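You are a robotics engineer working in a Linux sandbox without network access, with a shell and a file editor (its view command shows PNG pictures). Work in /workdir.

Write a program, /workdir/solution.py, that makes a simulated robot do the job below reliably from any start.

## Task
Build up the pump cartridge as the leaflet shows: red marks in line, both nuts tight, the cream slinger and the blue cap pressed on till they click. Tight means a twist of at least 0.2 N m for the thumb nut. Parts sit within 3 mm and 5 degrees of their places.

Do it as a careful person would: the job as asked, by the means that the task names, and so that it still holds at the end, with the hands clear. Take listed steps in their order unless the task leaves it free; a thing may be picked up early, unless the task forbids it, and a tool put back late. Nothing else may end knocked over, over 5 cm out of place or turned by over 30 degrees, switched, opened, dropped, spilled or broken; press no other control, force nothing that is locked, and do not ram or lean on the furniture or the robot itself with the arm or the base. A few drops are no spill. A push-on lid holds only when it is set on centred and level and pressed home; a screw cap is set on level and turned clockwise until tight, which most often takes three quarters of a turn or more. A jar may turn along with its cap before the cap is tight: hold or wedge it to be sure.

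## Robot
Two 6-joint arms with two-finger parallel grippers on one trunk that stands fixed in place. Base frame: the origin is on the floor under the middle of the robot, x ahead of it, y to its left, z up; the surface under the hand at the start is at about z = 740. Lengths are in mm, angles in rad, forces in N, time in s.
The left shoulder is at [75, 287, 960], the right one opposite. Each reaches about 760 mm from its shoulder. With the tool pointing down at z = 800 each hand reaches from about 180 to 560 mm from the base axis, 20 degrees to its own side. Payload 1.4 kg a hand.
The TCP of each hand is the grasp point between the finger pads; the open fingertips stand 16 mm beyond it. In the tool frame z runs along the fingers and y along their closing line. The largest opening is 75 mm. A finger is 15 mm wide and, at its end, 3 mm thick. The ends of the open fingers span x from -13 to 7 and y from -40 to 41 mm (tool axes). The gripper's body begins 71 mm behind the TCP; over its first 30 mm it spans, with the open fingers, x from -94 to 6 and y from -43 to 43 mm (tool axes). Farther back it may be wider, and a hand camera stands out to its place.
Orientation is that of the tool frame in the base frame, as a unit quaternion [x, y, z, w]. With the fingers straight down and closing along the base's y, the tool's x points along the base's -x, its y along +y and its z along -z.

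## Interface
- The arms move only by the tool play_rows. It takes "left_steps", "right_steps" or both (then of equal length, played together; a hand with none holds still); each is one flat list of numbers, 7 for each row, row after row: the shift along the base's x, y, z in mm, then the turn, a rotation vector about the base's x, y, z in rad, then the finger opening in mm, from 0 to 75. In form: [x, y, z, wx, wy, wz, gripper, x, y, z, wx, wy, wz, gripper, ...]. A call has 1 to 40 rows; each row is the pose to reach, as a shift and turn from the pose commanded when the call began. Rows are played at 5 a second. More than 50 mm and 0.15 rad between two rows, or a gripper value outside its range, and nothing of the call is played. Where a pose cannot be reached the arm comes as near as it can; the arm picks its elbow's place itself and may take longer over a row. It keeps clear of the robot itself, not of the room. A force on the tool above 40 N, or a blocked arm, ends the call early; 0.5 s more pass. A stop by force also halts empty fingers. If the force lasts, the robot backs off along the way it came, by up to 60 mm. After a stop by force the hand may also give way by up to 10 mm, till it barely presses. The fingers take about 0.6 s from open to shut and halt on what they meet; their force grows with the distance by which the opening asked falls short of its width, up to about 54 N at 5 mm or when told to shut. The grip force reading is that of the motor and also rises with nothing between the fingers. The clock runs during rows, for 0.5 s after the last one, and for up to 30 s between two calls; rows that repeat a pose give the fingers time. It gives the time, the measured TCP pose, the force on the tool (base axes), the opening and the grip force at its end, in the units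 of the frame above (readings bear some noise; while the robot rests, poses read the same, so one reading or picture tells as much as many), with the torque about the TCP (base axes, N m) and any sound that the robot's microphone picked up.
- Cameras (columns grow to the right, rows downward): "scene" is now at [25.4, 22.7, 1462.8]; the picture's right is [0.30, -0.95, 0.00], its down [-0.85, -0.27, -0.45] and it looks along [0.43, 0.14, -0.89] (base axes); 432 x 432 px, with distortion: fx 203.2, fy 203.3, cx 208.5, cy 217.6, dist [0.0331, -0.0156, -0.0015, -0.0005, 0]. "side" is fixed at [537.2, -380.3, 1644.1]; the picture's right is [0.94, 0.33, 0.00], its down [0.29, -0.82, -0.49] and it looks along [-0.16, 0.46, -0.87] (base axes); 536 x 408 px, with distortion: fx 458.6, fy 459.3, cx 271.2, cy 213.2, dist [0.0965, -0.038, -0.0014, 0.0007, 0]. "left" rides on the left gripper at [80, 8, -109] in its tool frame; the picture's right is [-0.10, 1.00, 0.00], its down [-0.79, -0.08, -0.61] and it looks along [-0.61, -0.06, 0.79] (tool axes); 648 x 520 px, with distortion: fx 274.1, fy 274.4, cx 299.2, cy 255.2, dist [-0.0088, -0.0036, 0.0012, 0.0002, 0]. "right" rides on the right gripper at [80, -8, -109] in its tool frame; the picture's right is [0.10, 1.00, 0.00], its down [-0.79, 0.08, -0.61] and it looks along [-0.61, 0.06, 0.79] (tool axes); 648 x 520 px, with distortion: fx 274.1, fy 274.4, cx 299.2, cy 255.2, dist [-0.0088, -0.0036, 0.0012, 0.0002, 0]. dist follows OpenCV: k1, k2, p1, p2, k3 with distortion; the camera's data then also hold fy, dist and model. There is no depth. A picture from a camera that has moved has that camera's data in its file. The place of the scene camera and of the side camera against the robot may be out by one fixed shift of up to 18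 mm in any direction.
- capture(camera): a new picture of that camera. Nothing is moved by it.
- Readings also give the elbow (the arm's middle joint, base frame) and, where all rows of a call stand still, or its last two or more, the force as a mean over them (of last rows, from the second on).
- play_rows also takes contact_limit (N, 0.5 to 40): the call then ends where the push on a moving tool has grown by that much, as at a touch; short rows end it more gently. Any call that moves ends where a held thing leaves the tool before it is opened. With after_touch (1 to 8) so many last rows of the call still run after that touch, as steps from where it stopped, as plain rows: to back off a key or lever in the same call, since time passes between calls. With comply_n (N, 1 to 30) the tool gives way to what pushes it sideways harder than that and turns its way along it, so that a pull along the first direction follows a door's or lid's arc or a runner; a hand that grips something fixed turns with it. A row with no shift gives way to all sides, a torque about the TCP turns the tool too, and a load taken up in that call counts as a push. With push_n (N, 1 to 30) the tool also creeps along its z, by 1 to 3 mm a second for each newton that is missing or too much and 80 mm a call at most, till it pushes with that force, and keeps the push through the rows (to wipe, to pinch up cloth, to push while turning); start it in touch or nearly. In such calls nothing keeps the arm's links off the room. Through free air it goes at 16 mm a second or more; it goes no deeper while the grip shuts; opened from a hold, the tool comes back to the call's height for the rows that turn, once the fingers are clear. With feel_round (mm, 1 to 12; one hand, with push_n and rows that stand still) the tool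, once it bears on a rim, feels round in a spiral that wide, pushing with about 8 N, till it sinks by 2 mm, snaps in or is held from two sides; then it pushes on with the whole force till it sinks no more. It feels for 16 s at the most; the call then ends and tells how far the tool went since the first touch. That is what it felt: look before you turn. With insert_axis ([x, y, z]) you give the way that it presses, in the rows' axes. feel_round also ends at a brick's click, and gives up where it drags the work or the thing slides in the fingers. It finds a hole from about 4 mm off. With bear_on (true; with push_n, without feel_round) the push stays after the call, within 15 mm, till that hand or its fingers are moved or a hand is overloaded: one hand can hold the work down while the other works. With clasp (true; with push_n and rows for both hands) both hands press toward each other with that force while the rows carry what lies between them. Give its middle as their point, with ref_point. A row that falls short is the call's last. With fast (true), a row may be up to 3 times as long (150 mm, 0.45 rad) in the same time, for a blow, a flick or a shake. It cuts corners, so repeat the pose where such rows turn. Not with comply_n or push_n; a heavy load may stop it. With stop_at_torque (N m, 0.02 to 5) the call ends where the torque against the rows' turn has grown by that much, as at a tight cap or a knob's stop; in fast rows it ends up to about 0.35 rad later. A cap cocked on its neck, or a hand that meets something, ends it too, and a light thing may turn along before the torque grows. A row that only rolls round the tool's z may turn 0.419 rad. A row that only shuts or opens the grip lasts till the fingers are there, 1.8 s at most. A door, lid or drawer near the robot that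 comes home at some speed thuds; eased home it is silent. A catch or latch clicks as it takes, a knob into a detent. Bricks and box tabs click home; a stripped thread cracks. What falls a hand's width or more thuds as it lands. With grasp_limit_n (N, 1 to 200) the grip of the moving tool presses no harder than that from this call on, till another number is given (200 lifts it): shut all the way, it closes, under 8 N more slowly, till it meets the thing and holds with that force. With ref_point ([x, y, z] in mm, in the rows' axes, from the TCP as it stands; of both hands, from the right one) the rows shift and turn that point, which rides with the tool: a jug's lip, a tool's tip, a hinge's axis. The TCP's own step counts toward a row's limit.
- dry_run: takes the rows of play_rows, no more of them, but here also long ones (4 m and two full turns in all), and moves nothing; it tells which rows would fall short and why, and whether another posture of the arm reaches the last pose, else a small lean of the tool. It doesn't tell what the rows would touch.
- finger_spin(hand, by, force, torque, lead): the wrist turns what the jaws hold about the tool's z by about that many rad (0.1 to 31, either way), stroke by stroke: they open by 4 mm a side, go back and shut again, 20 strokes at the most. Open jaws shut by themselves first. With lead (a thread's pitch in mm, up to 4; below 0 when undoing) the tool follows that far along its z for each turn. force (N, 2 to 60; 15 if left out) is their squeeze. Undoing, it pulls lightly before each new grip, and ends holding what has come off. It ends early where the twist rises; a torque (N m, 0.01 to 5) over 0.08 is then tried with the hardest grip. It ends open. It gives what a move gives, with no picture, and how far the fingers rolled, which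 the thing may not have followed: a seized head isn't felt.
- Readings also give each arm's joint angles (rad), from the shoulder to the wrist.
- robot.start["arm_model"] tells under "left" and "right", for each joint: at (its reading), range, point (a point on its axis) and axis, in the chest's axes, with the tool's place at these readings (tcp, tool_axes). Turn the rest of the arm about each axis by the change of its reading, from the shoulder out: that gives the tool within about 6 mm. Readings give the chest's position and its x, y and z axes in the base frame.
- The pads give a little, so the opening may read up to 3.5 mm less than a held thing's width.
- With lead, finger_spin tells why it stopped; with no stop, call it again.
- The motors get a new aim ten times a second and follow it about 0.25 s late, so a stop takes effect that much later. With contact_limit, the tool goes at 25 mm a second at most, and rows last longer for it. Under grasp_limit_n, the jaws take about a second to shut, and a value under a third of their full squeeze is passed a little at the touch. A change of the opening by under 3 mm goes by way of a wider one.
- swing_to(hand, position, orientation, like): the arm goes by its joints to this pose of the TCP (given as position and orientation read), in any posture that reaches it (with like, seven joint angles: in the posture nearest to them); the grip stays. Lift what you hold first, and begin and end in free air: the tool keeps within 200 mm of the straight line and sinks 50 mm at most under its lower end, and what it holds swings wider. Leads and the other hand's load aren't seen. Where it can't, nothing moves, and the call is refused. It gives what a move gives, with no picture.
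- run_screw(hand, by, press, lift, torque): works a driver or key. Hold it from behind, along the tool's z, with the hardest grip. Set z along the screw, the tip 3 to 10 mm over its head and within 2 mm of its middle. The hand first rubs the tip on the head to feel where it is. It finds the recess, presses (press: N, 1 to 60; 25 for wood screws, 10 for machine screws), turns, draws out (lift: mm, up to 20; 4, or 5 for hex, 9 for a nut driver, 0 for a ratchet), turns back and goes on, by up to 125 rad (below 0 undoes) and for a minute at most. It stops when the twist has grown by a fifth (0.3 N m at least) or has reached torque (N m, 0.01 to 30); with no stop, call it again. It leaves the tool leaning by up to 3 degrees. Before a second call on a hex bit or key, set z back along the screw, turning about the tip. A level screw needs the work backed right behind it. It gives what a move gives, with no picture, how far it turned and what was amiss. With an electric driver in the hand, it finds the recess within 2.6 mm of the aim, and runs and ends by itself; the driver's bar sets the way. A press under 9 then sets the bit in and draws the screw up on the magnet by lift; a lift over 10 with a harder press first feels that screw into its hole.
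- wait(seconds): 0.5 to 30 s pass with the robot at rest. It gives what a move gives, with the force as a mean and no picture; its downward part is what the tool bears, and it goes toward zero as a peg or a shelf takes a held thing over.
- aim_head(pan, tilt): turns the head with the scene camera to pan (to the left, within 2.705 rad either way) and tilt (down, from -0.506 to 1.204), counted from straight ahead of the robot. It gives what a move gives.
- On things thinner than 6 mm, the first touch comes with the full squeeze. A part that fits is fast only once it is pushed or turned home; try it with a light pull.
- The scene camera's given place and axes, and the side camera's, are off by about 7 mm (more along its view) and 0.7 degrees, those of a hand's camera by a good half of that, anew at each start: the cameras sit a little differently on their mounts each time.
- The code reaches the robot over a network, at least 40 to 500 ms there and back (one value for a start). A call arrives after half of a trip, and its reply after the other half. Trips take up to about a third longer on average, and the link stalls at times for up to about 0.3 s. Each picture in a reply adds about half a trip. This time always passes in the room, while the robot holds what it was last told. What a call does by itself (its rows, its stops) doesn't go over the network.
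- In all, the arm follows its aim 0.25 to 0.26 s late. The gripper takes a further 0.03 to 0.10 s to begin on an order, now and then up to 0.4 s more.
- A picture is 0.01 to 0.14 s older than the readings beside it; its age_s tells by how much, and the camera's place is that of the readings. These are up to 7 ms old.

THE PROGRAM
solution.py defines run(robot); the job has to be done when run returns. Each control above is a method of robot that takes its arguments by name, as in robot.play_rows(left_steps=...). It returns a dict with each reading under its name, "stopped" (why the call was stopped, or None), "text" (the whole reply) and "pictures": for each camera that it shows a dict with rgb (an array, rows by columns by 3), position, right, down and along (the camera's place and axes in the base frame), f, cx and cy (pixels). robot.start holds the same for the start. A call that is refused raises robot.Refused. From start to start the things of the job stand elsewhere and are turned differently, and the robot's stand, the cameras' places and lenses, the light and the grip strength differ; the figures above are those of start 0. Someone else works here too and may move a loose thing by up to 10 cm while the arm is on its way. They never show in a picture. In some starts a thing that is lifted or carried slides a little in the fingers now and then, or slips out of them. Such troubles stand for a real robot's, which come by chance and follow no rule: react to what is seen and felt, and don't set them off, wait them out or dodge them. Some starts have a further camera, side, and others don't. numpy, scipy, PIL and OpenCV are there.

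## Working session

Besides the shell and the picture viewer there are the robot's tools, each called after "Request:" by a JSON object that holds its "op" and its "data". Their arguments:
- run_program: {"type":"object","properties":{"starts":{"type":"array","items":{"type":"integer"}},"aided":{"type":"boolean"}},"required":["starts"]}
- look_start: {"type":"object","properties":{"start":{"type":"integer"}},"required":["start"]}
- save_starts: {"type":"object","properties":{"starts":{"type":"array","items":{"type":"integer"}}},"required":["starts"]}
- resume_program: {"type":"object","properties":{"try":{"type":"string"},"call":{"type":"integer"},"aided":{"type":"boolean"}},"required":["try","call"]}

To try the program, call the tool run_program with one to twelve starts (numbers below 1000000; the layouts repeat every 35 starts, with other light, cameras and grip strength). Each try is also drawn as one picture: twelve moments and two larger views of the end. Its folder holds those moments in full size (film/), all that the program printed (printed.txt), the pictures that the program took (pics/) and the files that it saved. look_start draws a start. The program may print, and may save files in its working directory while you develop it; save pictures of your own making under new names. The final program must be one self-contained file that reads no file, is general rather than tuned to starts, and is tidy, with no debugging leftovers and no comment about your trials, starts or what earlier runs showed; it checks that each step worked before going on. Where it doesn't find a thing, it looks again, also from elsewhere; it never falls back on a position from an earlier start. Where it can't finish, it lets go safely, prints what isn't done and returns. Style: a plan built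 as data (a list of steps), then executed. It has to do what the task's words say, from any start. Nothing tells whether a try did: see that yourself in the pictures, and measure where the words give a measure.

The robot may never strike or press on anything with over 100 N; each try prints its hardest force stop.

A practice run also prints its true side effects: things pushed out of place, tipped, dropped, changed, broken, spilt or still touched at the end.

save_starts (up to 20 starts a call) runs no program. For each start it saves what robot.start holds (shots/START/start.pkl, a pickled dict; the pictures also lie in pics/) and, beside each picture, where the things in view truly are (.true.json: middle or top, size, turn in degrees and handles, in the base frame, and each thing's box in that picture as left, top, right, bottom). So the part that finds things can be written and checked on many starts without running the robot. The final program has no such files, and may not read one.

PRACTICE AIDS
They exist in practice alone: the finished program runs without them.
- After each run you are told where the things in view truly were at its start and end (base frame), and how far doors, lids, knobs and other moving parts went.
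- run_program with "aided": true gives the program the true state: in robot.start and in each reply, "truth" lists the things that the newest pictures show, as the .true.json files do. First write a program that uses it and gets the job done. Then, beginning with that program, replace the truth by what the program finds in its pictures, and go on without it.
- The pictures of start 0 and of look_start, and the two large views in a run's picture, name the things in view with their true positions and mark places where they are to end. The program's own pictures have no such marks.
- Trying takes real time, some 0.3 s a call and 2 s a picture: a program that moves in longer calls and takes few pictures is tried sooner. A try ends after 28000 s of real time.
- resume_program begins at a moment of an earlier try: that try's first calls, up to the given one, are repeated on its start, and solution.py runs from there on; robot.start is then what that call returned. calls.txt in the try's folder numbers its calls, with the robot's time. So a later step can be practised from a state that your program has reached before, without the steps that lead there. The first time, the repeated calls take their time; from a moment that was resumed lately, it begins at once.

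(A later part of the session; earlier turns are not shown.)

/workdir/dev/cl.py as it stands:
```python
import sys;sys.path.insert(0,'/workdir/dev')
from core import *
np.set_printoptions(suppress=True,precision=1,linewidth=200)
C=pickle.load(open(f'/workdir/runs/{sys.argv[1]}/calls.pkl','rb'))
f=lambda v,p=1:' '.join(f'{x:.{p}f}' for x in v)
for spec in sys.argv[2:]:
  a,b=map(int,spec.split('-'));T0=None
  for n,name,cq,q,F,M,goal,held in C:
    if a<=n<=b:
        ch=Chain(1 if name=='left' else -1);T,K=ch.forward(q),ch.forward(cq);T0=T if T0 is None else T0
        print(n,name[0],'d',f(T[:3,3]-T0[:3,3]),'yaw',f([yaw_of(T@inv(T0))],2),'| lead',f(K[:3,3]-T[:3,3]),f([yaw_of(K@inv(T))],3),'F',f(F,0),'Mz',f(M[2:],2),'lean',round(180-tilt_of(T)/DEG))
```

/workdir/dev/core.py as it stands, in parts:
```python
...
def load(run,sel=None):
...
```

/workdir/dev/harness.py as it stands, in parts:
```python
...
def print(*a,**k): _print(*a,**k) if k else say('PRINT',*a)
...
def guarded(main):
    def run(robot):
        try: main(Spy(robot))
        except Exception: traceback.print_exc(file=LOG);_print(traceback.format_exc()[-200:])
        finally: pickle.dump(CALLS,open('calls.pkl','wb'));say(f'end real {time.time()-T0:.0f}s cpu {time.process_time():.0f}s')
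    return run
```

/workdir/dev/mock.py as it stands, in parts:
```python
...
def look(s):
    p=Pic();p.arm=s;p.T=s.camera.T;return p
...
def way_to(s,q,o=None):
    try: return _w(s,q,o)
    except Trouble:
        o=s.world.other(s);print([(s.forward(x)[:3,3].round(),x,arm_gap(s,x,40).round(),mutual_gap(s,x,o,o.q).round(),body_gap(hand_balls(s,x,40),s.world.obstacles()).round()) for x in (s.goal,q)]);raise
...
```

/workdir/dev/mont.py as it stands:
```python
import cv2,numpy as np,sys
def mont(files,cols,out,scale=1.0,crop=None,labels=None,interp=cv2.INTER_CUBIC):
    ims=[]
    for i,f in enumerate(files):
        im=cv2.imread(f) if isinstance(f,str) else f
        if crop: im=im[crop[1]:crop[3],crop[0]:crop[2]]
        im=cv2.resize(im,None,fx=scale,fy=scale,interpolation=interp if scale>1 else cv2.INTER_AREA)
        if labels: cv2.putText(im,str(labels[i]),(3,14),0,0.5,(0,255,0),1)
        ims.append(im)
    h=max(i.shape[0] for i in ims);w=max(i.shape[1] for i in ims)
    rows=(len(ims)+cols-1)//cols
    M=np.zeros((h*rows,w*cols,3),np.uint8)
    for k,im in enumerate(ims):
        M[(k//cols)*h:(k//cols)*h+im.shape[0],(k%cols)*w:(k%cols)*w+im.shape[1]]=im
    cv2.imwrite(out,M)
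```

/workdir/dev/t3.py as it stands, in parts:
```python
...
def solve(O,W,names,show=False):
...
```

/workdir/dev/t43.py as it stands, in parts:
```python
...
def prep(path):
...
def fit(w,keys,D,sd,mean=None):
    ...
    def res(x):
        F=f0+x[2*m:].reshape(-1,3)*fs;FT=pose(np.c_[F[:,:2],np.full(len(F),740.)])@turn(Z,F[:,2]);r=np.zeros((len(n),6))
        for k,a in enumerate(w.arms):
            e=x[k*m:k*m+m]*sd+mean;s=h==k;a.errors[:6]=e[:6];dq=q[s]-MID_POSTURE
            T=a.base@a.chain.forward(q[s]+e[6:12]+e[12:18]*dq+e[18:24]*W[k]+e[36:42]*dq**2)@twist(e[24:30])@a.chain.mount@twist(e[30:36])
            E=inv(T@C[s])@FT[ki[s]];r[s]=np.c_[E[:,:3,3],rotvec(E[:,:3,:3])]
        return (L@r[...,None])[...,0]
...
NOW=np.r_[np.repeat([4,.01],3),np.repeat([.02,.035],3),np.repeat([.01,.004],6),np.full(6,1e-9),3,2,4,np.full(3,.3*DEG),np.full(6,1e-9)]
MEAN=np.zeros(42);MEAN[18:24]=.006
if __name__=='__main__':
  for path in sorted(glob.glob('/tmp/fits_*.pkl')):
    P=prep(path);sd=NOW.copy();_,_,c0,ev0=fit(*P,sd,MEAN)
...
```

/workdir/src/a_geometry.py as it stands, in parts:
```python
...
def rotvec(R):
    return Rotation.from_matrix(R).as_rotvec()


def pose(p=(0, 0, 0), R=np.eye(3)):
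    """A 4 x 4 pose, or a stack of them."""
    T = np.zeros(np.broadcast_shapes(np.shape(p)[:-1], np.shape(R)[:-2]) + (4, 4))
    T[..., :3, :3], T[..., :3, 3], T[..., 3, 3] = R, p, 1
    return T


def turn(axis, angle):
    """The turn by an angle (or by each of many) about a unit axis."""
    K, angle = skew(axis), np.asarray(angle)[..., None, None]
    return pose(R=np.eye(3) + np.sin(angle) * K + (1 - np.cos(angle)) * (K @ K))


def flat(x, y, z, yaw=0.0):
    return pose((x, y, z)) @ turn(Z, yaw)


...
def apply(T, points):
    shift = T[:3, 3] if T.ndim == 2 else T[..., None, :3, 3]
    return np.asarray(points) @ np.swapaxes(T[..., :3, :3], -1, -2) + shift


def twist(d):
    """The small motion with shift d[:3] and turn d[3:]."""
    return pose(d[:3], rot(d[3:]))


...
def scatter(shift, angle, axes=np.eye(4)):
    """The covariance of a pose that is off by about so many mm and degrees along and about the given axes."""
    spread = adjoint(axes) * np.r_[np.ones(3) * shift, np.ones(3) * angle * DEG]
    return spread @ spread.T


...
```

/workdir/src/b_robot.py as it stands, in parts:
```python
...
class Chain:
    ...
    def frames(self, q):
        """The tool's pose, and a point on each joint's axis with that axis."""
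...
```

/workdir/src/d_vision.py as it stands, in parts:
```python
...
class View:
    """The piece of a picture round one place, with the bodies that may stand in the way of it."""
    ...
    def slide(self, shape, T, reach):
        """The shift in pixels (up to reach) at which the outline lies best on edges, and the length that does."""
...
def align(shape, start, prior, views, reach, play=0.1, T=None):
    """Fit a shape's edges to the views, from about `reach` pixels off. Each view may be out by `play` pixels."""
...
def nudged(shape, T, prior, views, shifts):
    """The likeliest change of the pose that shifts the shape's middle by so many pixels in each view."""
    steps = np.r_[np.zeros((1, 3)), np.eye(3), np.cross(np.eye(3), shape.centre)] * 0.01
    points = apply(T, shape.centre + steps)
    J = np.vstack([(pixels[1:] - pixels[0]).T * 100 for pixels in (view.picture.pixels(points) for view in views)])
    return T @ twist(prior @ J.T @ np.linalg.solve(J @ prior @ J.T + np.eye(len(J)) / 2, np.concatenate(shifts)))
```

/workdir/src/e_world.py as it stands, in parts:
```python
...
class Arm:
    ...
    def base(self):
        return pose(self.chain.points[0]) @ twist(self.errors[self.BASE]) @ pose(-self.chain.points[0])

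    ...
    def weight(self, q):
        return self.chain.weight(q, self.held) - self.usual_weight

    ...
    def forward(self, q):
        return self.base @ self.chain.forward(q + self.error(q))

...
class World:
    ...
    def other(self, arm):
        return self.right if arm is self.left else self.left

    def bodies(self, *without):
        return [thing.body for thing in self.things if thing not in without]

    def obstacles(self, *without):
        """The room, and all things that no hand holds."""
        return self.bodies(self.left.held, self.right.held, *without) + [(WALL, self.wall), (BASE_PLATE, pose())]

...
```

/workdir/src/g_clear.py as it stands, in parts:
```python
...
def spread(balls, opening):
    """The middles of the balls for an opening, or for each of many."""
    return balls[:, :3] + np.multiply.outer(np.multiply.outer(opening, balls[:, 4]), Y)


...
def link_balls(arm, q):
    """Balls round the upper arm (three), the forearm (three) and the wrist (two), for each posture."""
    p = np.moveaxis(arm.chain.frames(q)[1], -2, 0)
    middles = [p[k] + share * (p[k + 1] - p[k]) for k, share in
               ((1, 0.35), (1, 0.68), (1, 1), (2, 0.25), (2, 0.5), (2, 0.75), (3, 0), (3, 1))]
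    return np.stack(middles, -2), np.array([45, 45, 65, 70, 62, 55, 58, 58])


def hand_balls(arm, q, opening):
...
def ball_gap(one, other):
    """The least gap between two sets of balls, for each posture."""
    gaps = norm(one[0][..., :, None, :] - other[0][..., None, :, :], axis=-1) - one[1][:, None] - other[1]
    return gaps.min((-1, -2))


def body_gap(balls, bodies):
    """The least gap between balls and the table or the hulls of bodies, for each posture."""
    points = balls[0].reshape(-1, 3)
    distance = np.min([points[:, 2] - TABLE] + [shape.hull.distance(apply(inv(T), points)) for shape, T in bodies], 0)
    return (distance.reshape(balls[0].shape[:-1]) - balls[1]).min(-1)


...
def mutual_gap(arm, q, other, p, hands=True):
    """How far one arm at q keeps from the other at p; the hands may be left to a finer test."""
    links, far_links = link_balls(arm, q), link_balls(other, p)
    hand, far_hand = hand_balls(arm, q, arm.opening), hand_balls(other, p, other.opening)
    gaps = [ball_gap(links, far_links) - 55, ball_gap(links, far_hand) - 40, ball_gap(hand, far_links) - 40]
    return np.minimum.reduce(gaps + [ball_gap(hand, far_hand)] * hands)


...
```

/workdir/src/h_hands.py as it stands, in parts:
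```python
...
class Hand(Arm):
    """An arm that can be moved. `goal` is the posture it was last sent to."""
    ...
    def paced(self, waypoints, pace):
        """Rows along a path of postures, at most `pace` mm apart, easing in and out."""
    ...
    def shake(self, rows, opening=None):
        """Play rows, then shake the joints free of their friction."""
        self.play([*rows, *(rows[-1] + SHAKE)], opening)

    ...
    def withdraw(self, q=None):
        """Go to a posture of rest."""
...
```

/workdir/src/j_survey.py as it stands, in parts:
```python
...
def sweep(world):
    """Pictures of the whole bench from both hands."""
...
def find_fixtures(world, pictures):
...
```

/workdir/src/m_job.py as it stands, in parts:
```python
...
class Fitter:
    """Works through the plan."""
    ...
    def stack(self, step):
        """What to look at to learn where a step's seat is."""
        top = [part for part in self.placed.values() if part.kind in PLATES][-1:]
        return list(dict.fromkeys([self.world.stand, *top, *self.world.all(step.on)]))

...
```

```bash
cd /workdir/dev; cat > t46.py <<'E'
from t43 import *
r,k=sys.argv[1],int(sys.argv[2])
w,keys,D=P=prep(glob.glob(f'/tmp/fits_*{r}.pkl')[0]);sd=NOW.copy();sd[:3]=40;sd[6:12]=.1;e,s,c,ev=fit(*P,sd,MEAN)
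n,h,q,C,L,ki=D;a=w.arms[k];K=list(keys);import t43
seen=set()
for i in sorted(np.flatnonzero(h==k),key=lambda i:q[i,2]):
    if n[i] in seen or np.linalg.slogdet(L[i])[1]<float(sys.argv[3]): continue
    seen.add(n[i])
    T=t43.LAST[ki[i]]@inv(C[i])@inv(a.chain.mount@twist(e[k][30:36]));R=a.chain.forward(q[i]);Rz=turn(Z,-a.chain.side*q[i,0])[:3,:3]
    print(n[i],str(K[ki[i]])[:6],q[i].round(2),'xyz',(T[:3,3]-R[:3,3]).round(),'rtz',((T[:3,3]-R[:3,3])@Rz).round(),(rotvec(T[:3,:3]@R[:3,:3].T)@Rz/DEG).round(1),round(c[i]))
E
sed -i 's/        for k,a in enumerate(w.arms):\n            e=x/XX/; s/;r=np.zeros((len(n),6))/;r=np.zeros((len(n),6));globals()["LAST"]=FT/' t43.py; python t46.py 171 0 14.5
```

```text
344 plate  [-0.77  1.29  0.51  1.11  0.98  1.4 ] xyz [  6. -25. -15.] rtz [-13. -23. -15.] [1.8 7.5 0.3] 17
157 parts  [0.58 1.24 0.57 1.11 1.26 1.9 ] xyz [-10.  23. -24.] rtz [-21.  13. -24.] [3.  7.6 0.4] 814
60 parts  [0.39 1.23 0.57 0.7  1.14 0.64] xyz [  8.  14. -33.] rtz [  2.  16. -33.] [1.1 6.8 1.4] 145
145 parts  [0.59 1.26 0.58 1.15 1.27 1.9 ] xyz [-13.  25. -24.] rtz [-24.  14. -24.] [2.9 8.  0.2] 947
133 parts  [0.59 1.21 0.58 1.09 1.26 1.9 ] xyz [ -8.  23. -24.] rtz [-19.  15. -24.] [3.  7.5 0.6] 647
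121 parts  [0.58 1.25 0.61 1.15 1.27 1.9 ] xyz [-11.  23. -21.] rtz [-22.  13. -21.] [3.1 7.6 0.2] 713
15 plate  [-0.74  0.96  0.61  1.32  1.53 -0.19] xyz [ -1. -29.  -6.] rtz [-20. -20.  -6.] [2.  5.7 0.4] 70
101 parts  [ 0.83  1.21  0.68  1.12  1.7  -1.8 ] xyz [  9.  25. -11.] rtz [-12.  23. -11.] [3.4 8.1 0.3] 14
62 (606.0 [0.68 1.18 0.69 0.86 2.45 1.8 ] xyz [  4.  18. -17.] rtz [ -8.  17. -17.] [2.4 7.2 0.9] 20
99 parts  [ 0.81  1.11  0.75  1.14  1.65 -1.81] xyz [  9.  22. -14.] rtz [-10.  22. -14.] [3.  7.4 0.2] 10
7 (606.0 [0.71 0.85 0.82 1.23 1.68 0.42] xyz [  2.  17. -11.] rtz [ -9.  14. -11.] [3.1 7.4 0.3] 3
41 parts  [0.42 1.14 0.85 0.06 1.17 0.21] xyz [  5.   5. -33.] rtz [  3.   7. -33.] [1.6 7.6 1.8] 14
43 parts  [ 0.5   1.15  0.86 -0.02  1.68 -0.21] xyz [  5.   9. -33.] rtz [  0.  10. -33.] [1.3 7.4 1.8] 9
35 plate  [-0.09  0.98  0.95  0.69  1.93  1.82] xyz [ -4.  -6. -19.] rtz [ -4.  -6. -19.] [1.9 6.9 0.5] 4
9 (606.0 [0.38 0.79 0.95 1.16 1.62 0.2 ] xyz [-4.  8. -7.] rtz [-6.  6. -7.] [2.7 7.2 0.5] 2
241 plate  [-0.26  0.96  0.97  1.12  1.99  1.32] xyz [ -3. -11.  -3.] rtz [ -6. -10.  -3.] [ 2.   6.5 -0. ] 2
13 (606.0 [-0.41  0.76  0.97  1.15  1.52 -0.23] xyz [ -4. -14.  -4.] rtz [ -9. -11.  -4.] [2.1 6.8 0.6] 3
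11 (606.0 [-0.04  0.74  1.03  1.12  1.56 -0.04] xyz [-7. -3. -7.] rtz [-7. -2. -7.] [1.9 6.5 0.5] 16
95 (469.0 [ 0.75  0.92  1.05  1.37  2.13 -0.42] xyz [12. 13.  9.] rtz [ 0. 18.  9.] [ 2.3  6.5 -0.3] 22
271 parts  [ 0.79  0.97  1.08  0.71  1.23 -0.76] xyz [  6.  21. -18.] rtz [-11.  19. -18.] [3.  7.8 0.8] 1
37 (606.0 [-0.12  0.93  1.11  0.2   1.32 -0.33] xyz [  1.  -9. -26.] rtz [ -0.  -9. -26.] [1.4 7.  1.7] 12
269 parts  [ 0.78  0.89  1.14  0.71  1.24 -0.75] xyz [  6.  20. -19.] rtz [-10.  19. -19.] [3.  7.8 0.8] 1
39 (606.0 [-0.27  1.    1.16  0.18  0.7  -1.4 ] xyz [  7. -10. -25.] rtz [  4. -11. -25.] [1.8 7.4 1.4] 3
292 parts  [ 0.75  0.87  1.25  0.72  1.35 -0.84] xyz [  6.  20. -14.] rtz [ -9.  18. -14.] [3.  7.7 0.6] 2
290 parts  [ 0.74  0.8   1.28  0.75  1.33 -0.82] xyz [  6.  19. -14.] rtz [ -9.  18. -14.] [3.  7.6 0.6] 2
190 (469.0 [0.17 0.67 1.28 1.09 1.52 0.02] xyz [-2.  3. -3.] rtz [-2.  3. -3.] [2.8 6.7 0.3] 3
351 (469.0 [ 0.02  0.61  1.31  1.01  0.91 -0.05] xyz [ 1. -0. -5.] rtz [ 1. -0. -5.] [2.4 7.4 0.3] 19
168 (469.0 [-0.18  0.79  1.31  0.91  1.51 -0.41] xyz [-4. -7. -1.] rtz [-5. -6. -1.] [2.4 6.7 0.3] 2
64 parts  [ 0.47  0.87  1.33 -0.06  1.51 -0.32] xyz [  5.   5. -30.] rtz [  2.   6. -30.] [1.7 7.5 1.5] 7
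170 (469.0 [-0.19  0.83  1.37  0.82  1.53 -0.41] xyz [-4. -8. -2.] rtz [-5. -7. -2.] [2.1 6.7 0.4] 2
106 (469.0 [-0.02  0.54  1.42  1.05  1.4   1.65] xyz [ -1.  -4. -10.] rtz [ -1.  -4. -10.] [3.  7.1 0.2] 18
117 (469.0 [-0.05  0.56  1.5   0.96  1.35  1.63] xyz [-2. -2. -9.] rtz [-2. -1. -9.] [1.8 6.3 0.1] 26
195 plate  [-0.13  0.91  1.54 -0.31  1.36 -0.23] xyz [  4.  -6. -26.] rtz [  3.  -7. -26.] [1.1 7.2 1.5] 2
193 plate  [-0.18  0.81  1.62 -0.27  1.25 -0.26] xyz [  5.  -7. -26.] rtz [  4.  -7. -26.] [1.2 7.4 1.4] 1
110 (469.0 [-0.04  0.66  1.64  0.72  1.36  1.64] xyz [ -0.  -2. -10.] rtz [ -0.  -2. -10.] [2.7 6.9 0.3] 4
297 (469.0 [0.17 0.3  1.72 0.73 1.53 0.01] xyz [ -3.   2. -10.] rtz [ -3.   2. -10.] [2.4 6.8 0.6] 3
276 (469.0 [0.17 0.33 1.72 0.58 1.54 0.02] xyz [ -1.   4. -12.] rtz [ -2.   4. -12.] [2.3 7.1 1.1] 2
307 (469.0 [0.16 0.36 1.75 0.7  1.51 0.03] xyz [-3.  3. -9.] rtz [-3.  3. -9.] [2.4 6.8 0.7] 2
286 (469.0 [0.18 0.35 1.77 0.52 1.55 0.04] xyz [ -1.   4. -12.] rtz [ -2.   4. -12.] [2.3 7.2 1.1] 4
235 (469.0 [-0.59  0.39  1.85  0.43  1.09 -0.78] xyz [  1. -16. -15.] rtz [ -8. -14. -15.] [1.4 7.2 1. ] 2
245 (469.0 [-0.95  0.76  1.88  0.58  0.69  1.33] xyz [ 15. -16.  -2.] rtz [ -4. -21.  -2.] [ 1.9  6.4 -0.1] 16
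3 (606.0 [ 0.68  0.22  1.89  0.94  1.54 -0.36] xyz [ 7. 19.  3.] rtz [-7. 19.  3.] [ 2.4  7.3 -0.1] 32
301 (469.0 [0.17 0.41 1.9  0.45 1.53 0.03] xyz [-2.  4. -8.] rtz [-3.  4. -8.] [2.4 6.9 0.7] 1
247 (469.0 [-0.9   0.79  1.9   0.46  0.69  1.4 ] xyz [ 16. -19. -13.] rtz [ -5. -25. -13.] [ 1.4  7.9 -0.1] 18
280 (469.0 [0.18 0.42 1.91 0.29 1.54 0.03] xyz [ -1.   4. -13.] rtz [ -2.   3. -13.] [2.2 7.1 1. ] 1
19 plate  [0.06 0.18 1.96 1.18 1.56 0.06] xyz [3. 3. 4.] rtz [3. 3. 4.] [ 3.   6.2 -0.4] 7
239 (469.0 [-0.25  0.38  1.99  0.17  1.52 -1.  ] xyz [  1.  -8. -17.] rtz [ -1.  -8. -17.] [1.7 7.3 0.7] 11
237 plate  [-0.54  0.4   2.03  0.11  0.93 -1.88] xyz [  5. -11. -22.] rtz [ -1. -12. -22.] [1.5 7.3 1.3] 5
87 (606.0 [ 0.11  0.61  2.13 -0.58  1.5  -0.03] xyz [  6.   1. -26.] rtz [  6.   2. -26.] [1.5 7.3 1.8] 4
85 (606.0 [ 0.11  0.5   2.22 -0.56  1.5  -0.03] xyz [  5.   1. -25.] rtz [  5.   2. -25.] [1.4 7.3 1.8] 4
265 (469.0 [0.19 0.07 2.24 0.01 1.58 0.04] xyz [  2.   2. -21.] rtz [  1.   2. -21.] [1.7 6.9 1.3] 3
349 (469.0 [-0.07 -0.07  2.39 -0.11  1.31 -0.15] xyz [  4.  -4. -23.] rtz [  3.  -4. -23.] [1.5 7.1 1.6] 4
243 plate  [-0.15  0.12  2.53 -0.52  1.98  0.15] xyz [  5.  -5. -22.] rtz [  4.  -5. -22.] [1.2 6.6 1.5] 3
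97 (469.0 [ 0.09 -0.52  2.79 -0.06  1.55 -0.4 ] xyz [  2.   2. -24.] rtz [  2.   2. -24.] [1.6 6.8 1.4] 17
```

```bash
cd /workdir/dev; cat > x1.py <<'E'
def main(robot):
    f=Fitter(robot);w=f.world;RAW={}
    _read=Hand.read
    def read(s,r): RAW[s.name]=r;_read(s,r)
    Hand.read=read
    find_fixtures(w,sweep(w))
    for a in w.arms:
        w.other(a).withdraw();say(a.name,'errors',a.errors[:3],a.errors[6:12]/DEG)
        t=w.stand if a is w.left else w.all(PARTS_TRAY)[0]
        d=t.centre-a.chain.points[0];j1=-a.chain.side*np.arctan2(d[1],d[0])
        for k,el in enumerate((1.5,1.2,1,.85,.7,.6,.5,.42,.34,.6,1.2)):
            sh=1.3-el/2;q=np.array([j1,sh,el,2.75-sh-el,1.57,0])
            try: a.shake(a.way_to(q) if k==0 else a.paced([a.goal,q],20))
            except Stopped as e: say(e)
            p=a.look();r=RAW[a.name];qr=np.delete(r[a.name+'_joint angles'],2);Rz=turn(Z,-a.chain.side*j1)[:3,:3]
            v=View(p,t.centre,t.shape.radius+50,w.bodies(t));pr=scatter(10,.3,inv(t.T)@a.T);g=nudged(t.shape,t.T,pr,[v],[v.slide(t.shape,t.T,50)[0]]);fit=align(t.shape,t.T,pr,[v],12,T=g)
            say(el,'raw',qr[1:4].tolist(),'q',a.q[1:4],'pose-fk',(r[a.name+'_position']-a.chain.forward(qr)[:3,3])@Rz,'cmd-pose',(a.command[:3,3]-r[a.name+'_position'])@Rz,'elb',(r[a.name+'_elbow']-a.chain.frames(qr)[1][2])@Rz,'true-model',(t.T[:3,3]-fit.T[:3,3])@Rz,round(fit.quality,2),a.force)
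        a.withdraw()
run=guarded(main)
E
```

```text
(no output)
```

Request:
{"op": "run_program", "data": {"starts": [171,156], "aided": true}}

```text
start 171: the program ran to its end; ended at 135 s after 79 calls; force stops 3, the hardest at 40 N; side effects: none; picture: runs/032_start171/film.png
truly, at the start (base frame, mm): cartridge stand middle [606.0, 229.0, 794.0], turned -9.0 degrees; thick stator ring middle [483.0, 385.0, 766.0], turned -12.0 degrees; middle plate middle [659.0, 637.0, 745.0], turned -7.0 degrees; thin stator ring middle [490.0, 543.0, 763.0], turned -113.0 degrees; end cover middle [384.0, 238.0, 746.0], turned 143.0 degrees; tall rotor middle [695.0, 348.0, 764.0], turned -13.0 degrees; short rotor middle [350.0, 363.0, 762.0], turned 82.0 degrees; long vane middle [431.0, -40.0, 760.0], turned -90.0 degrees; short vane middle [455.0, 144.0, 748.0], turned -23.0 degrees; dowel pin middle [496.0, -40.0, 759.0], turned -90.0 degrees; clamp washer middle [496.0, -150.0, 764.0], turned -90.0 degrees; long vane middle [431.0, -95.0, 760.0], turned -90.0 degrees; short vane middle [548.0, 96.0, 748.0], turned -5.0 degrees; dowel pin middle [496.0, -95.0, 759.0], turned -90.0 degrees; clamp washer middle [496.0, -205.0, 764.0], turned -90.0 degrees; bearing bush middle [652.0, -319.0, 748.0], turned 126.0 degrees
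truly, at the end (base frame, mm): cartridge stand middle [606.0, 229.0, 794.0], turned -9.0 degrees; thick stator ring middle [483.0, 385.0, 766.0], turned -12.0 degrees; middle plate middle [659.0, 637.0, 745.0], turned -7.0 degrees; thin stator ring middle [490.0, 543.0, 763.0], turned -113.0 degrees; end cover middle [384.0, 238.0, 746.0], turned 143.0 degrees; tall rotor middle [695.0, 348.0, 764.0], turned -13.0 degrees; short rotor middle [350.0, 363.0, 762.0], turned 82.0 degrees; long vane middle [431.0, -40.0, 760.0], turned -90.0 degrees; short vane middle [455.0, 144.0, 748.0], turned -23.0 degrees; dowel pin middle [496.0, -40.0, 759.0], turned -90.0 degrees; clamp washer middle [496.0, -150.0, 764.0], turned -90.0 degrees; long vane middle [431.0, -95.0, 760.0], turned -90.0 degrees; short vane middle [548.0, 96.0, 748.0], turned -5.0 degrees; dowel pin middle [496.0, -95.0, 759.0], turned -90.0 degrees; clamp washer middle [496.0, -205.0, 764.0], turned -90.0 degrees; bearing bush middle [652.0, -319.0, 748.0], turned 126.0 degrees

start 156: the program ran to its end; ended at 39 s after 33 calls; force stops 0; side effects: none; picture: runs/032_start156/film.png
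truly, at the start (base frame, mm): cartridge stand middle [520.0, 303.0, 794.0], turned 80.0 degrees; thick stator ring middle [388.0, 350.0, 751.0], turned 116.0 degrees; middle plate middle [392.0, 633.0, 760.0], turned 29.0 degrees; thin stator ring middle [625.0, 676.0, 757.0], turned 171.0 degrees; end cover middle [357.0, 506.0, 761.0], turned -122.0 degrees; tall rotor middle [609.0, 169.0, 766.0], turned 6.0 degrees; short rotor middle [257.0, 650.0, 762.0], turned -172.0 degrees; long vane middle [331.0, 60.0, 760.0], turned -90.0 degrees; short vane middle [427.0, 240.0, 748.0], turned 129.0 degrees; dowel pin middle [396.0, 60.0, 759.0], turned -90.0 degrees; clamp washer middle [396.0, -50.0, 764.0], turned -90.0 degrees; long vane middle [331.0, 5.0, 760.0], turned -90.0 degrees; short vane middle [617.0, -135.0, 748.0], turned 127.0 degrees; dowel pin middle [396.0, 5.0, 759.0], turned -90.0 degrees; clamp washer middle [396.0, -105.0, 764.0], turned -90.0 degrees; bearing bush middle [633.0, -98.0, 748.0], turned -78.0 degrees
truly, at the end (base frame, mm): cartridge stand middle [520.0, 303.0, 794.0], turned 80.0 degrees; thick stator ring middle [388.0, 350.0, 751.0], turned 116.0 degrees; middle plate middle [392.0, 633.0, 760.0], turned 29.0 degrees; thin stator ring middle [625.0, 676.0, 757.0], turned 171.0 degrees; end cover middle [357.0, 506.0, 761.0], turned -122.0 degrees; tall rotor middle [609.0, 169.0, 766.0], turned 6.0 degrees; short rotor middle [257.0, 650.0, 762.0], turned -172.0 degrees; long vane middle [331.0, 60.0, 760.0], turned -90.0 degrees; short vane middle [427.0, 240.0, 748.0], turned 129.0 degrees; dowel pin middle [396.0, 60.0, 759.0], turned -90.0 degrees; clamp washer middle [396.0, -50.0, 764.0], turned -90.0 degrees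; long vane middle [331.0, 5.0, 760.0], turned -90.0 degrees; short vane middle [617.0, -135.0, 748.0], turned 127.0 degrees; dowel pin middle [396.0, 5.0, 759.0], turned -90.0 degrees; clamp washer middle [396.0, -105.0, 764.0], turned -90.0 degrees; bearing bush middle [633.0, -98.0, 748.0], turned -78.0 degrees
eep(w))
    ~~~~~~~~~~~~~^^^^^^^^^^^^
  File "/workdir/src/j_survey.py", line 143, in find_fixtures
    raise Trouble(f"the {kind.name} is not to be seen")
core.Trouble: the leaflet is not to be seen
```

```bash
cd /workdir/dev; for s in 171 156; do W=200 ./lg 031_start$s 30 200 'raw|errors|!!|rror'; done
```

```text
awk: fatal: cannot open file `/workdir/runs/031_start171/log.txt' for reading: No such file or directory
awk: fatal: cannot open file `/workdir/runs/031_start156/log.txt' for reading: No such file or directory
```

```bash
cd /workdir/dev; for s in 171 156; do W=200 ./lg 032_start$s 30 200 'raw|errors|!!|rror|identify'; done
```

```text
 33 identify [600 212.5 753] stand 0.78 tilt 7 proof 0 
 33 identify [817.5 195 753] leaflet 0.68 tilt 2 proof 0 
 33 identify [540 -120 753] parts tray 0.49 tilt 0 proof 0 
 33 identify [532.5 477.5 753] plate tray 0.44 tilt 1 proof 0 
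 33 left errors [12.4 -7.1 -4.77] [-0.8 1.85 -1.16 7.15 2 0.63]
 35 1.5 raw [0.553, 1.497, 0.705] q [0.55 1.5 0.71] pose-fk [-0.15 0.13 -0.18] cmd-pose [0.67 -0.84 0.84] elb [0.18 -0.29 0.65] true-model [0.9 -0.33 1.66] 0.73 [-0.8 -0.4 -1]
 37 1.2 raw [0.7, 1.199, 0.85] q [0.7 1.2 0.85] pose-fk [-0.23 -0.25 0.21] cmd-pose [-0.03 -0.02 -0.51] elb [-0.26 1.19 3.28] true-model [1.2 -0.2 2.09] 0.69 [-1.8 0 -0.4]
 39 1 raw [0.796, 1.004, 0.949] q [0.8 1 0.95] pose-fk [-0.12 -0.15 -0.4] cmd-pose [0.62 0.12 -0.41] elb [2.17 0.7 0.51] true-model [0.28 -0.37 1.68] 0.72 [-2.5 0.8 -1.4]
 41 0.85 raw [0.88, 0.841, 1.03] q [0.88 0.84 1.03] pose-fk [0.07 -0.03 0.28] cmd-pose [-0.59 -0.35 -0.22] elb [0.74 -1.18 -1.11] true-model [-1.62 -0.54 0.43] 0.73 [-0.5 -0.3 0.5]
 43 0.7 raw [0.939, 0.724, 1.087] q [0.94 0.72 1.09] pose-fk [-0.29 -0.12 -0.6] cmd-pose [1.48 0.17 1.49] elb [1.52 -0.99 -1.22] true-model [-4.2 -0.09 -0.67] 0.74 [-2.6 0.4 -1.7]
 45 0.6 raw [1.009, 0.586, 1.159] q [1.01 0.59 1.16] pose-fk [-0.19 -0.73 -0.18] cmd-pose [0.14 -0.07 1.16] elb [0.87 1.94 -1.03] true-model [-11.33 -1.12 -3.42] 0.74 [2.7 -0.5 0.8]
 46 !! play_rows stopped in row 10 (left hand): the force on the tool passed its limit at 40 N (the readings are from after the stop); the commanded pose is now the measured one ['stopped in row 10 (l
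 47 0.5 raw [1.084, 0.59, 1.178] q [1.08 0.59 1.18] pose-fk [0.39 -0.17 0.62] cmd-pose [-0.05 0.02 -0.03] elb [-2.2 0.72 -1.4] true-model [-5.72 -0.87 -3.59] 0.38 [2.9 -0.9 -0.4]
 48 !! play_rows stopped in row 6 (left hand): the force on the tool passed its limit at 40 N (the readings are from after the stop); the commanded pose is now the measured one ['stopped in row 6 (lef
 49 0.42 raw [1.098, 0.571, 1.159] q [1.1 0.57 1.16] pose-fk [0.19 0.04 0.33] cmd-pose [-0.01 0.03 -0.01] elb [2.21 0.64 0.88] true-model [-19.94 0.84 -15.2] 0.35 [3.7 -0.2 -2.4]
 50 !! play_rows stopped in row 4 (left hand): the force on the tool passed its limit at 40 N (the readings are from after the stop); the commanded pose is now the measured one ['stopped in row 4 (lef
 51 0.34 raw [1.056, 0.564, 1.162] q [1.06 0.56 1.16] pose-fk [-0.05 -0.48 0.25] cmd-pose [0.04 0.05 -0.02] elb [2.02 0.5 0.52] true-model [-12.88 0.27 -7.43] 0.42 [7.1 -0.7 2.1]
 53 0.6 raw [1.005, 0.602, 1.164] q [1 0.6 1.16] pose-fk [-0.06 -0.09 0.3] cmd-pose [4.02 0.38 3.56] elb [-1.99 -0.67 1.97] true-model [-2.38 -0.94 -3.97] 0.38 [2.8 0.8 1.5]
 55 1.2 raw [0.705, 1.197, 0.869] q [0.71 1.2 0.87] pose-fk [-0.24 -0.31 -0.51] cmd-pose [4.31 0.78 2.89] elb [-0.98 -1.3 -2.17] true-model [0.58 -0.77 1.5] 0.72 [-0.3 -0.7 -1.5]
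 56 right errors [-13.02 -3.65 -2.6] [0.99 -0.14 -0.7 -2.14 0.72 -1.87]
 58 1.5 raw [0.552, 1.501, 0.7] q [0.55 1.5 0.7] pose-fk [0.05 -0.38 0.72] cmd-pose [0.39 -0.69 0.44] elb [2.65 -2.88 1.11] true-model [0.84 0.26 -0.05] 0.83 [0.5 -0.1 0]
 60 1.2 raw [0.7, 1.203, 0.848] q [0.7 1.2 0.85] pose-fk [0.01 -0.45 0.32] cmd-pose [0.3 -0.55 0.49] elb [-2.52 1.12 0.88] true-model [1.03 0.23 -0.09] 0.91 [0.2 0.3 -1]
 62 1 raw [0.798, 1.007, 0.944] q [0.8 1.01 0.94] pose-fk [-0.24 -0.47 0.24] cmd-pose [0.36 -0.56 0.59] elb [0.69 -0.59 -2.41] true-model [0.96 0.7 -0.32] 0.93 [-0.7 -0.4 0.1]
 64 0.85 raw [0.873, 0.85, 1.028] q [0.87 0.85 1.03] pose-fk [0.05 0.28 -0.13] cmd-pose [0.58 -2.05 -0.72] elb [-0.73 -2.79 1.77] true-model [0.64 -0.61 -0.97] 0.92 [5.5 2.2 2.1]
 66 0.7 raw [0.951, 0.707, 1.094] q [0.95 0.71 1.09] pose-fk [-0.08 0.19 0.02] cmd-pose [0.09 -0.93 2.29] elb [0.53 1.46 -1.95] true-model [0.4 0.96 -0.93] 0.91 [2.3 0.9 0.8]
 68 0.6 raw [1.0, 0.6, 1.15] q [1 0.6 1.15] pose-fk [0.05 0.35 0.34] cmd-pose [-0.05 -0.02 -0.34] elb [-0.12 0.17 -2.14] true-model [-0.15 1.3 -1.26] 0.92 [-5.7 -1.6 -1.6]
 70 0.5 raw [1.045, 0.517, 1.19] q [1.04 0.52 1.19] pose-fk [0.32 0.71 0.55] cmd-pose [0.05 -0.71 1.34] elb [2.39 -1.42 -0.5] true-model [-1.68 0.38 -1.95] 0.92 [-1.5 -0.3 -0.3]
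 72 0.42 raw [1.079, 0.447, 1.227] q [1.08 0.45 1.23] pose-fk [-0.2 -0.42 0.18] cmd-pose [1.11 -0.25 1.27] elb [-2.1 0.58 -0.06] true-model [-3.74 1.44 -2.88] 0.92 [-2.2 0.2 -0.9]
 74 0.34 raw [1.138, 0.325, 1.292] q [1.14 0.32 1.29] pose-fk [0.31 0.03 0.42] cmd-pose [0.59 0.31 0.08] elb [0.95 0.07 2.78] true-model [-3.62 0.68 -3.05] 0.93 [0.9 -0.9 -0.4]
 76 0.6 raw [0.998, 0.609, 1.145] q [1 0.61 1.15] pose-fk [-0.45 -0.08 0.13] cmd-pose [0.85 -1 1.26] elb [-1.81 -0.74 1.22] true-model [0.06 -0.19 -1] 0.93 [-7.4 -3.1 -2.8]
 78 1.2 raw [0.696, 1.206, 0.848] q [0.7 1.21 0.85] pose-fk [-0.1 -0.29 -0.26] cmd-pose [0.95 -0.8 0.09] elb [2.98 0.52 -1.6] true-model [1.01 0.21 0.11] 0.92 [-4.3 -0.8 -0.5]
 33 identify [502.5 307.5 753] stand 0.32 tilt 2 proof 0 
 33 identify [502.5 307.5 753] stand 0.24 tilt 0 proof 0 
 33 identify [502.5 307.5 753] stand 0.25 tilt 1 proof 0 
 33 identify [710 107.5 753] stand 0.27 tilt 1 proof 0 
 33 identify [710 107.5 753] stand 0.37 tilt 6 proof 0 
 33 identify [710 107.5 753] stand 0.22 tilt 5 proof 0 
 33 identify [510 362.5 753] stand 0.13 tilt 1 proof 0 
 33 identify [510 362.5 753] stand 0.24 tilt 0 proof 0 
 33 identify [510 362.5 753] stand 0.17 tilt 1 proof 0 
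 33 identify [495 252.5 753] stand 0.14 tilt 3 proof 0 
 33 identify [495 252.5 753] stand 0.14 tilt 1 proof 0 
 33 identify [495 252.5 753] stand 0.18 tilt 3 proof 0 
 33 identify [645 845 753] leaflet 0.07 tilt 0 proof 0 
 33 identify [590 835 753] leaflet 0.07 tilt 0 proof 0 
 33 identify [827.5 292.5 753] leaflet 0.13 tilt 1 proof 0 
 33 identify [827.5 357.5 753] leaflet 0.10 tilt 1 proof 0 
```

```bash
cd /workdir/dev; (python t42.py '028*13[3-7]' '028*129' > /dev/null & python t42.py '028*13[89]' '028*140' '029*' '030*149' >/dev/null; wait); rm /tmp/fits_*149.pkl; cat > t47.py <<'E'
"""EM for the prior of the arm errors"""
from core import *
from t43 import prep
B=dict(base=(np.repeat([1,DEG],3),np.repeat([20,.6],3)),off=(DEG,[1.2,1.2,1.2,3,3,3]),gain=(.01,1),flex=(.001,6),cam=(np.repeat([1,DEG],3),np.repeat([4,.3],3)),tcprot=(np.repeat([1,DEG],3),np.repeat([1e-6,.5],3)),back=(DEG,.3),quad=(.01,.5))
use=sys.argv[1].split(',');U=np.concatenate([np.ones(6)*v[0] for v in B.values()]);sd=np.concatenate([np.ones(6)*v[1]*(1 if k in use or i<5 else 1e-6) for i,(k,v) in enumerate(B.items())])*U;m=len(U)
NOM=np.array([0,.4,1.6,np.pi-2,np.pi/2,0])
def fit(w,keys,D,sd,mean):
    n,h,q,C,L,ki=D;f0=np.array([v[1] for v in keys.values()]);fs=np.array([v[2] for v in keys.values()])
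    W=[a.weight(q[h==k]) for k,a in enumerate(w.arms)]
    def res(x):
        F=f0+x[2*m:].reshape(-1,3)*fs;FT=pose(np.c_[F[:,:2],np.full(len(F),740.)])@turn(Z,F[:,2]);r=np.zeros((len(n),6))
        for k,a in enumerate(w.arms):
            e=(x[k*m:k*m+m]*sd+mean).reshape(-1,6);s=h==k;a.errors[:6]=e[0];dq=q[s]-MID_POSTURE
            a.errors[:3]-=(a.chain.forward(NOM+e[1]*(0,0,0,1,1,1))-a.chain.forward(NOM))[:3,3]*float(sys.argv[2])
            T=a.base@a.chain.forward(q[s]+e[1]+e[2]*dq+e[3]*W[k]+e[6]*(np.tanh((W[k]+a.usual_weight)/.1)-np.tanh(a.usual_weight/.1))+e[7]*dq**2);T[:,:3,:3]=rot(e[5,3:])@T[:,:3,:3];T=T@a.chain.mount@twist(e[4])
            E=inv(T@C[s])@FT[ki[s]];r[s]=np.c_[E[:,:3,3],rotvec(E[:,:3,:3])]
        return (L@r[...,None])[...,0]
    x=np.zeros(2*m+f0.size);wt=np.ones(len(n));act=np.r_[sd/U>1e-4,sd/U>1e-4,np.ones(f0.size,bool)]
    for it in range(4):
        r=res(x)
        if it<2: J=np.stack([(res(x+1e-3*e)-r)/1e-3 if on else 0*r for e,on in zip(np.eye(len(x)),act)],-1)
        if it>0: wt=1/np.sqrt(1+(r**2).sum(1)/40)
        A=(J*wt[:,None,None]).reshape(-1,len(x));H=A.T@A+np.eye(len(x));x=x-np.linalg.solve(H,A.T@(r*wt[:,None]).ravel()+x)
    r=res(x);c=(r**2).sum(1);ev=(40*np.log1p(c/40)).sum()+x@x+np.linalg.slogdet(H)[1]
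    return x[:2*m].reshape(2,m)*sd+mean,np.sqrt(np.diag(np.linalg.inv(H)))[:2*m].reshape(2,m)*sd,c,ev
P=[]
for path in sorted(glob.glob('/tmp/fits_*.pkl')):
    w,keys,D=prep(path)
    if D: ok=D[2][:,2]>.8;P.append((w,keys,[d[ok] for d in D]))
mean=np.zeros(m)
for it in range(3):
    R=[fit(*p,sd,mean) for p in P];E=np.vstack([r[0] for r in R]);S=np.vstack([r[1] for r in R]);print('ev',round(sum(r[3] for r in R)),'chi',np.median([r[2].mean() for r in R]).round(2),len(R))
    g=np.clip(1-S**2/sd**2,1e-3,1);new=mean+(E-mean).sum(0)/np.maximum(g.sum(0),len(g)*.3);sd=np.maximum(np.sqrt(E.var(0)/g.mean(0)),sd/3).clip(0,2*sd);mean=new
for k,a,b in zip(B,(mean/U).reshape(-1,6),(sd/U).reshape(-1,6)):
    if b.max()>1e-4: print(k,a,b)
E=E/U;sg=np.tile([1,-1],len(R));print('regress',[np.linalg.lstsq(np.c_[E[:,9:12],np.ones(len(E))],E[:,k]*(sg if k==1 else 1),rcond=None)[0].round(2) for k in range(3)])
E
(python t47.py none 1 > /tmp/o1 & python t47.py tcprot,back,quad 1 >/tmp/o2; wait); cat /tmp/o1 /tmp/o2
```

```text
ev 20508 chi 3.79 23
ev 19074 chi 3.8 23
ev 18596 chi 3.88 23
base [-0.3  -1.02  0.44  0.05 -0.89  0.05] [1.8  2.13 1.39 0.16 0.25 0.14]
off [ 0.    0.78  0.03  0.52  0.11 -0.11] [0.28 0.35 0.3  2.89 1.4  2.19]
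gain [-0.03 -0.48  0.26  0.44 -0.43  0.01] [0.21 0.22 0.32 0.15 0.08 0.04]
flex [ 0.    1.55 -0.57 10.18  6.77  1.12] [0.22 0.47 0.63 1.   0.84 0.82]
cam [ 0.23 -0.06 -0.8  -0.   -0.05 -0.06] [2.33 2.14 4.64 0.27 0.24 0.22]
regress [array([-0.2 , -0.39,  0.04, -0.12]), array([-0.03,  1.11, -0.02,  0.61]), array([ 0.11, -0.26, -0.13,  0.4 ])]
ev 21053 chi 3.61 23
ev 19136 chi 3.65 23
ev 18469 chi 3.75 23
base [-0.48 -1.03  0.42  0.09 -0.93  0.03] [1.78 2.08 1.38 0.15 0.23 0.14]
off [-0.02  0.83  0.01  0.52  0.11 -0.09] [0.28 0.33 0.3  2.88 1.4  2.19]
gain [-0.08 -0.5   0.3   0.29 -0.27  0.02] [0.28 0.2  0.31 0.19 0.08 0.04]
flex [ 0.    1.55 -0.18  7.31  3.9   0.41] [0.22 0.47 0.51 1.04 0.65 0.44]
cam [ 0.22 -0.16 -0.77  0.01 -0.06 -0.06] [2.34 2.12 4.65 0.27 0.24 0.22]
tcprot [ 0.    0.    0.   -0.08  0.04  0.03] [0.   0.   0.   0.06 0.12 0.06]
back [0.   0.   0.   0.1  0.11 0.14] [0.01 0.01 0.01 0.04 0.01 0.03]
quad [ 0.23  0.09  0.03 -0.02  0.07 -0.01] [0.27 0.17 0.12 0.09 0.07 0.02]
regress [array([-0.2 , -0.39,  0.03, -0.31]), array([-0.03,  1.06, -0.02,  0.63]), array([ 0.13, -0.2 , -0.15,  0.38])]
```

```bash
cd /workdir/dev; W=330 ./lg 030_start168 595 702 'PRINT|!!|choose|seek |close_on|tap|lower|set_down|pass_on|inspect|improv|line_up|checkpoint' | sed 's/the commanded pose is now the measured one//'
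```

```text
 595 !! play_rows None ['heard: snap']
 601 inspect [0.57 -0.01] [600, 601] [] 
 601 ==== checkpoint 18 slinger real 2375s cpu 119s
 601 choose_grip blue cap at [575 -67 740] cost 1.41 right w=14.0 lean=37 [1.1s]
 603 PRINT trying again: the blue cap is not where it was
 618 seek blue cap [(array([617., 0., 747]), 90)] true [] [2.7s]
 618 choose_grip blue cap at [624 10 747] cost inf 
 618 improvised blue cap 1.4 open 47 lean 44 at [-1 1 15] across [0 0.1 -1] [2.6s]
 625 close_on 23.9 of 0.0 
 627 choose_grip blue cap at [393 438 762] cost 5.09 left w=14.0 lean=14 [1.4s]
 627 choose_grip blue cap at [416 491 762] cost 4.63 left w=14.0 lean=14 [1.0s]
 627 choose_grip blue cap at [351 487 762] cost 4.50 left w=14.0 lean=14 [1.0s]
 627 choose_grip blue cap at [337 554 762] cost 4.91 left w=14.0 lean=14 
 633 set_down [424 480 772] 
 645 seek blue cap [(array([434., 490., 762]), 90)] true [] [2.7s]
 645 choose_grip blue cap at [424 496 762] cost 4.73 left w=14.0 lean=16 [1.0s]
 651 close_on 13.3 of 14.0 
 658 line_up 
 660 tap 9 aim [0 0] [-0.2 1 6] [-0.2 0.2 2.9] F [-0.1 1.2 0.8] 
 660 lower [-0.2 0.2 2.9] lean 73 left 
 662 !! play_rows None ["left hand out of reach, approached as far as the arm can: row 1 (row 1: the arm would meet the robot's body; short by 11.0 mm and 0.052 rad)", 'heard: snap']
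 665 !! play_rows None ["left hand out of reach, approached as far as the arm can: row 2 (row 2: the arm would meet the robot's body; short by 9.0 mm and 0.0 rad)"]
 665 PRINT trying again: the left arm fell short
 667 !! play_rows None ["left hand out of reach, approached as far as the arm can: row 5 (row 5: the arm would meet the robot's body; short by 9.0 mm and 0.0 rad)"]
 667 PRINT trying again: the left arm fell short
 669 !! play_rows None ["left hand out of reach, approached as far as the arm can: row 4 (row 4: the arm would meet the robot's body; short by 5.0 mm and 0.0 rad)"]
 671 !! play_rows None ["left hand out of reach, approached as far as the arm can: row 4 (row 4: the arm would meet the robot's body; short by 6.0 mm and 0.0 rad)"]
 671 ==== checkpoint 19 blue cap real 2578s cpu 138s
 671 choose_grip red valve at [585 135 740] cost 0.49 left w=14.0 lean=7 [1.5s]
 678 close_on 12.5 of 14.0 
 685 line_up 
 687 tap 9 aim [0 0] [-0.6 0 6.7] [-0.3 -0.6 6.1] F [0 0.7 1.4] 
 690 lower TROUBLE the red valve does not go home
 690 PRINT trying again: the red valve does not go home
 692 !! play_rows None ['heard: pop, pop']
 693 !! play_rows None ['heard: thud, thud']
 694 choose_grip red valve at [293 562 755] cost 0.11 left w=14.0 lean=0 
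 694 choose_grip red valve at [271 478 755] cost 0.11 left w=14.0 lean=0 
 694 choose_grip red valve at [368 528 755] cost 0.11 left w=14.0 lean=0 
 694 choose_grip red valve at [398 489 755] cost 0.11 left w=14.0 lean=0 
 700 set_down [291 565 776] 
 700 choose_grip red valve at [294 563 756] cost 0.11 left w=14.0 lean=1 
 702 PRINT trying again: the red valve is not where it was
```

```bash
cd /workdir/dev; python cl.py 030_start168 685-692; cat > t48.py <<'E'
from core import *
for f in sorted(glob.glob('/workdir/runs/030*/stop_*.pkl')):
    a,g,P=pickle.load(open(f,'rb'));P=np.array(P);w=a.world;o=w.other(a)
    def parts(q):
        links,sizes=link_balls(a,q);tools=a.chain.forward(q);hand=apply(tools,spread(HAND_CORNERS,a.opening)),HAND_CORNERS[:,3]
        return np.round([body_gap((links[...,1:,:],sizes[1:]),w.obstacles()),body_gap((hand[0]+50*Z,hand[1]+5),[(BASE_PLATE,flat(0,0,50))]),ball_gap(hand,(COLUMNS[:,:3],COLUMNS[:,3]+8)),ball_gap((links[...,3:,:],sizes[3:]),(COLUMNS[:,:3],COLUMNS[:,3])),ball_gap(hand,(links[...,:5,:],sizes[:5])),mutual_gap(a,q,o,o.q),body_gap(hand_balls(a,q,a.opening),w.obstacles())])
    print(f[23:],a.name[0],a.held and a.held.kind.name,'q',a.q,'T',a.T[:3,3].round(),'from',a.forward(g)[:3,3].round(),'to',a.forward(P[-1])[:3,3].round(),parts(a.q),a.errors[:3].round(),(a.errors[9:12]/DEG).round(1))
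E
python t48.py; grep -h "would mee" ../runs/030_start144/log.txt | cut -c1-400
```

```text
686 l d 0.0 0.0 0.0 yaw 0.00 | lead 1.1 3.1 -3.0 -0.004 F -4 1 0 Mz -0.04 lean 6
687 l d 0.1 -0.6 -0.7 yaw 0.00 | lead 2.0 3.3 -3.0 -0.004 F 0 1 1 Mz 0.03 lean 6
688 l d 0.3 -0.9 -0.5 yaw -0.00 | lead 2.2 3.3 -4.1 -0.001 F -1 1 2 Mz -0.02 lean 6
689 l d 0.2 -1.1 -0.9 yaw -0.00 | lead 2.3 3.4 -6.7 -0.001 F 0 0 4 Mz 0.01 lean 6
690 l d 0.3 -1.0 -1.1 yaw 0.00 | lead 2.0 3.3 -9.6 -0.003 F -2 1 5 Mz -0.01 lean 6
691 l d 0.3 -0.5 0.1 yaw 0.00 | lead 2.3 2.4 -1.1 -0.001 F -1 -0 -0 Mz -0.05 lean 6
692 l d -49.2 -26.0 -6.8 yaw 0.20 | lead -0.4 16.1 -1.7 0.043 F 0 -2 0 Mz 0.01 lean 70
144/stop_0131.pkl r stand q [ 0.79  1.12  1.11  0.    1.35 -0.22] T [493. 164. 773.] from [583.  80. 771.] to [463. 190. 771.] [102.  78. 325. 167. 127. 269.  -8.] [ 4. -5. -0.] [ 3.7 -0.9  0.6]
144/stop_0321.pkl l None q [-0.81  0.55  2.53 -0.18  0.53  0.06] T [318. 368. 793.] from [352. 341. 779.] to [316. 369. 801.] [  7. -15.  53. 103. 114. 144. -22.] [-1.  5.  5.] [ 1.9 -3.   0.5]
156/stop_0070.pkl l None q [-1.24  0.68  1.63  0.46  1.12  0.83] T [314. 713. 847.] from [695. 608. 835.] to [306. 710. 837.] [178. 128. 271. 172. 112. 527.  79.] [-11.   1.   2.] [-5.7  0.2  1.4]
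168/stop_0662.pkl l blue cap q [ 0.88  0.16  2.75 -0.41  2.72  0.95] T [331. 188. 847.] from [331. 188. 851.] to [331. 188. 849.] [ 26.   7. 119.  63. 110.  25. -27.] [-3.  1.  4.] [-1.5 -0.1 -5.4]
168/stop_0665.pkl l None q [ 0.89  0.16  2.75 -0.4   2.72  0.95] T [329. 188. 846.] from [330. 187. 846.] to [330. 187. 890.] [ 25.   5. 118.  63. 110.  25. -14.] [-3.  1.  4.] [-1.5 -0.1 -5.4]
168/stop_0667.pkl l None q [ 0.89  0.06  2.75 -0.23  2.66  0.95] T [318. 193. 849.] from [330. 188. 846.] to [329. 188. 895.] [ 34. -11. 109.  63. 112.  30. -14.] [-3.  1.  4.] [-1.5 -0.1 -5.4]
168/stop_0669.pkl l None q [ 0.95  0.09  2.72 -0.17  2.74  1.08] T [315. 182. 854.] from [330. 188. 849.] to [286. 166. 866.] [ 31. -11. 111.  69. 110.  37. -13.] [-3.  1.  4.] [-1.5 -0.1 -5.4]
168/stop_0671.pkl l None q [ 0.97  0.09  2.71 -0.14  2.76  1.11] T [314. 179. 856.] from [330. 188. 849.] to [285. 165. 867.] [ 30. -11. 112.  71. 109.  39. -13.] [-3.  1.  4.] [-1.5 -0.1 -5.4]
174/stop_0482.pkl l None q [-0.5   0.46  2.21  0.32  1.22  0.22] T [341. 381. 775.] from [340. 376. 765.] to [340. 376. 765.] [117.  48.  99. 135. 119. 472.  -8.] [ 3. -0. -0.] [ 2.8 -1.4 -4.1]
174/stop_0521.pkl l None q [-0.31  0.3   2.47  0.04  1.5   1.46] T [366. 342. 779.] from [366. 342. 764.] to [366. 342. 764.] [106.  64. 164. 109. 127. 435.  -6.] [ 3. -0. -0.] [ 2.8 -1.4 -4.2]
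174/stop_0562.pkl l None q [-0.37  0.46  2.21  0.27  1.33  0.81] T [374. 350. 779.] from [375. 347. 765.] to [375. 347. 765.] [114.  62. 159. 135. 121. 456.  -5.] [ 3.  0. -0.] [ 2.8 -1.4 -4.1]
 321 !! play_rows None ["left hand out of reach, approached as far as the arm can: row 8 (row 8: the arm would meet the robot's body; short by 7.0 mm and 0.0 rad)"]
```

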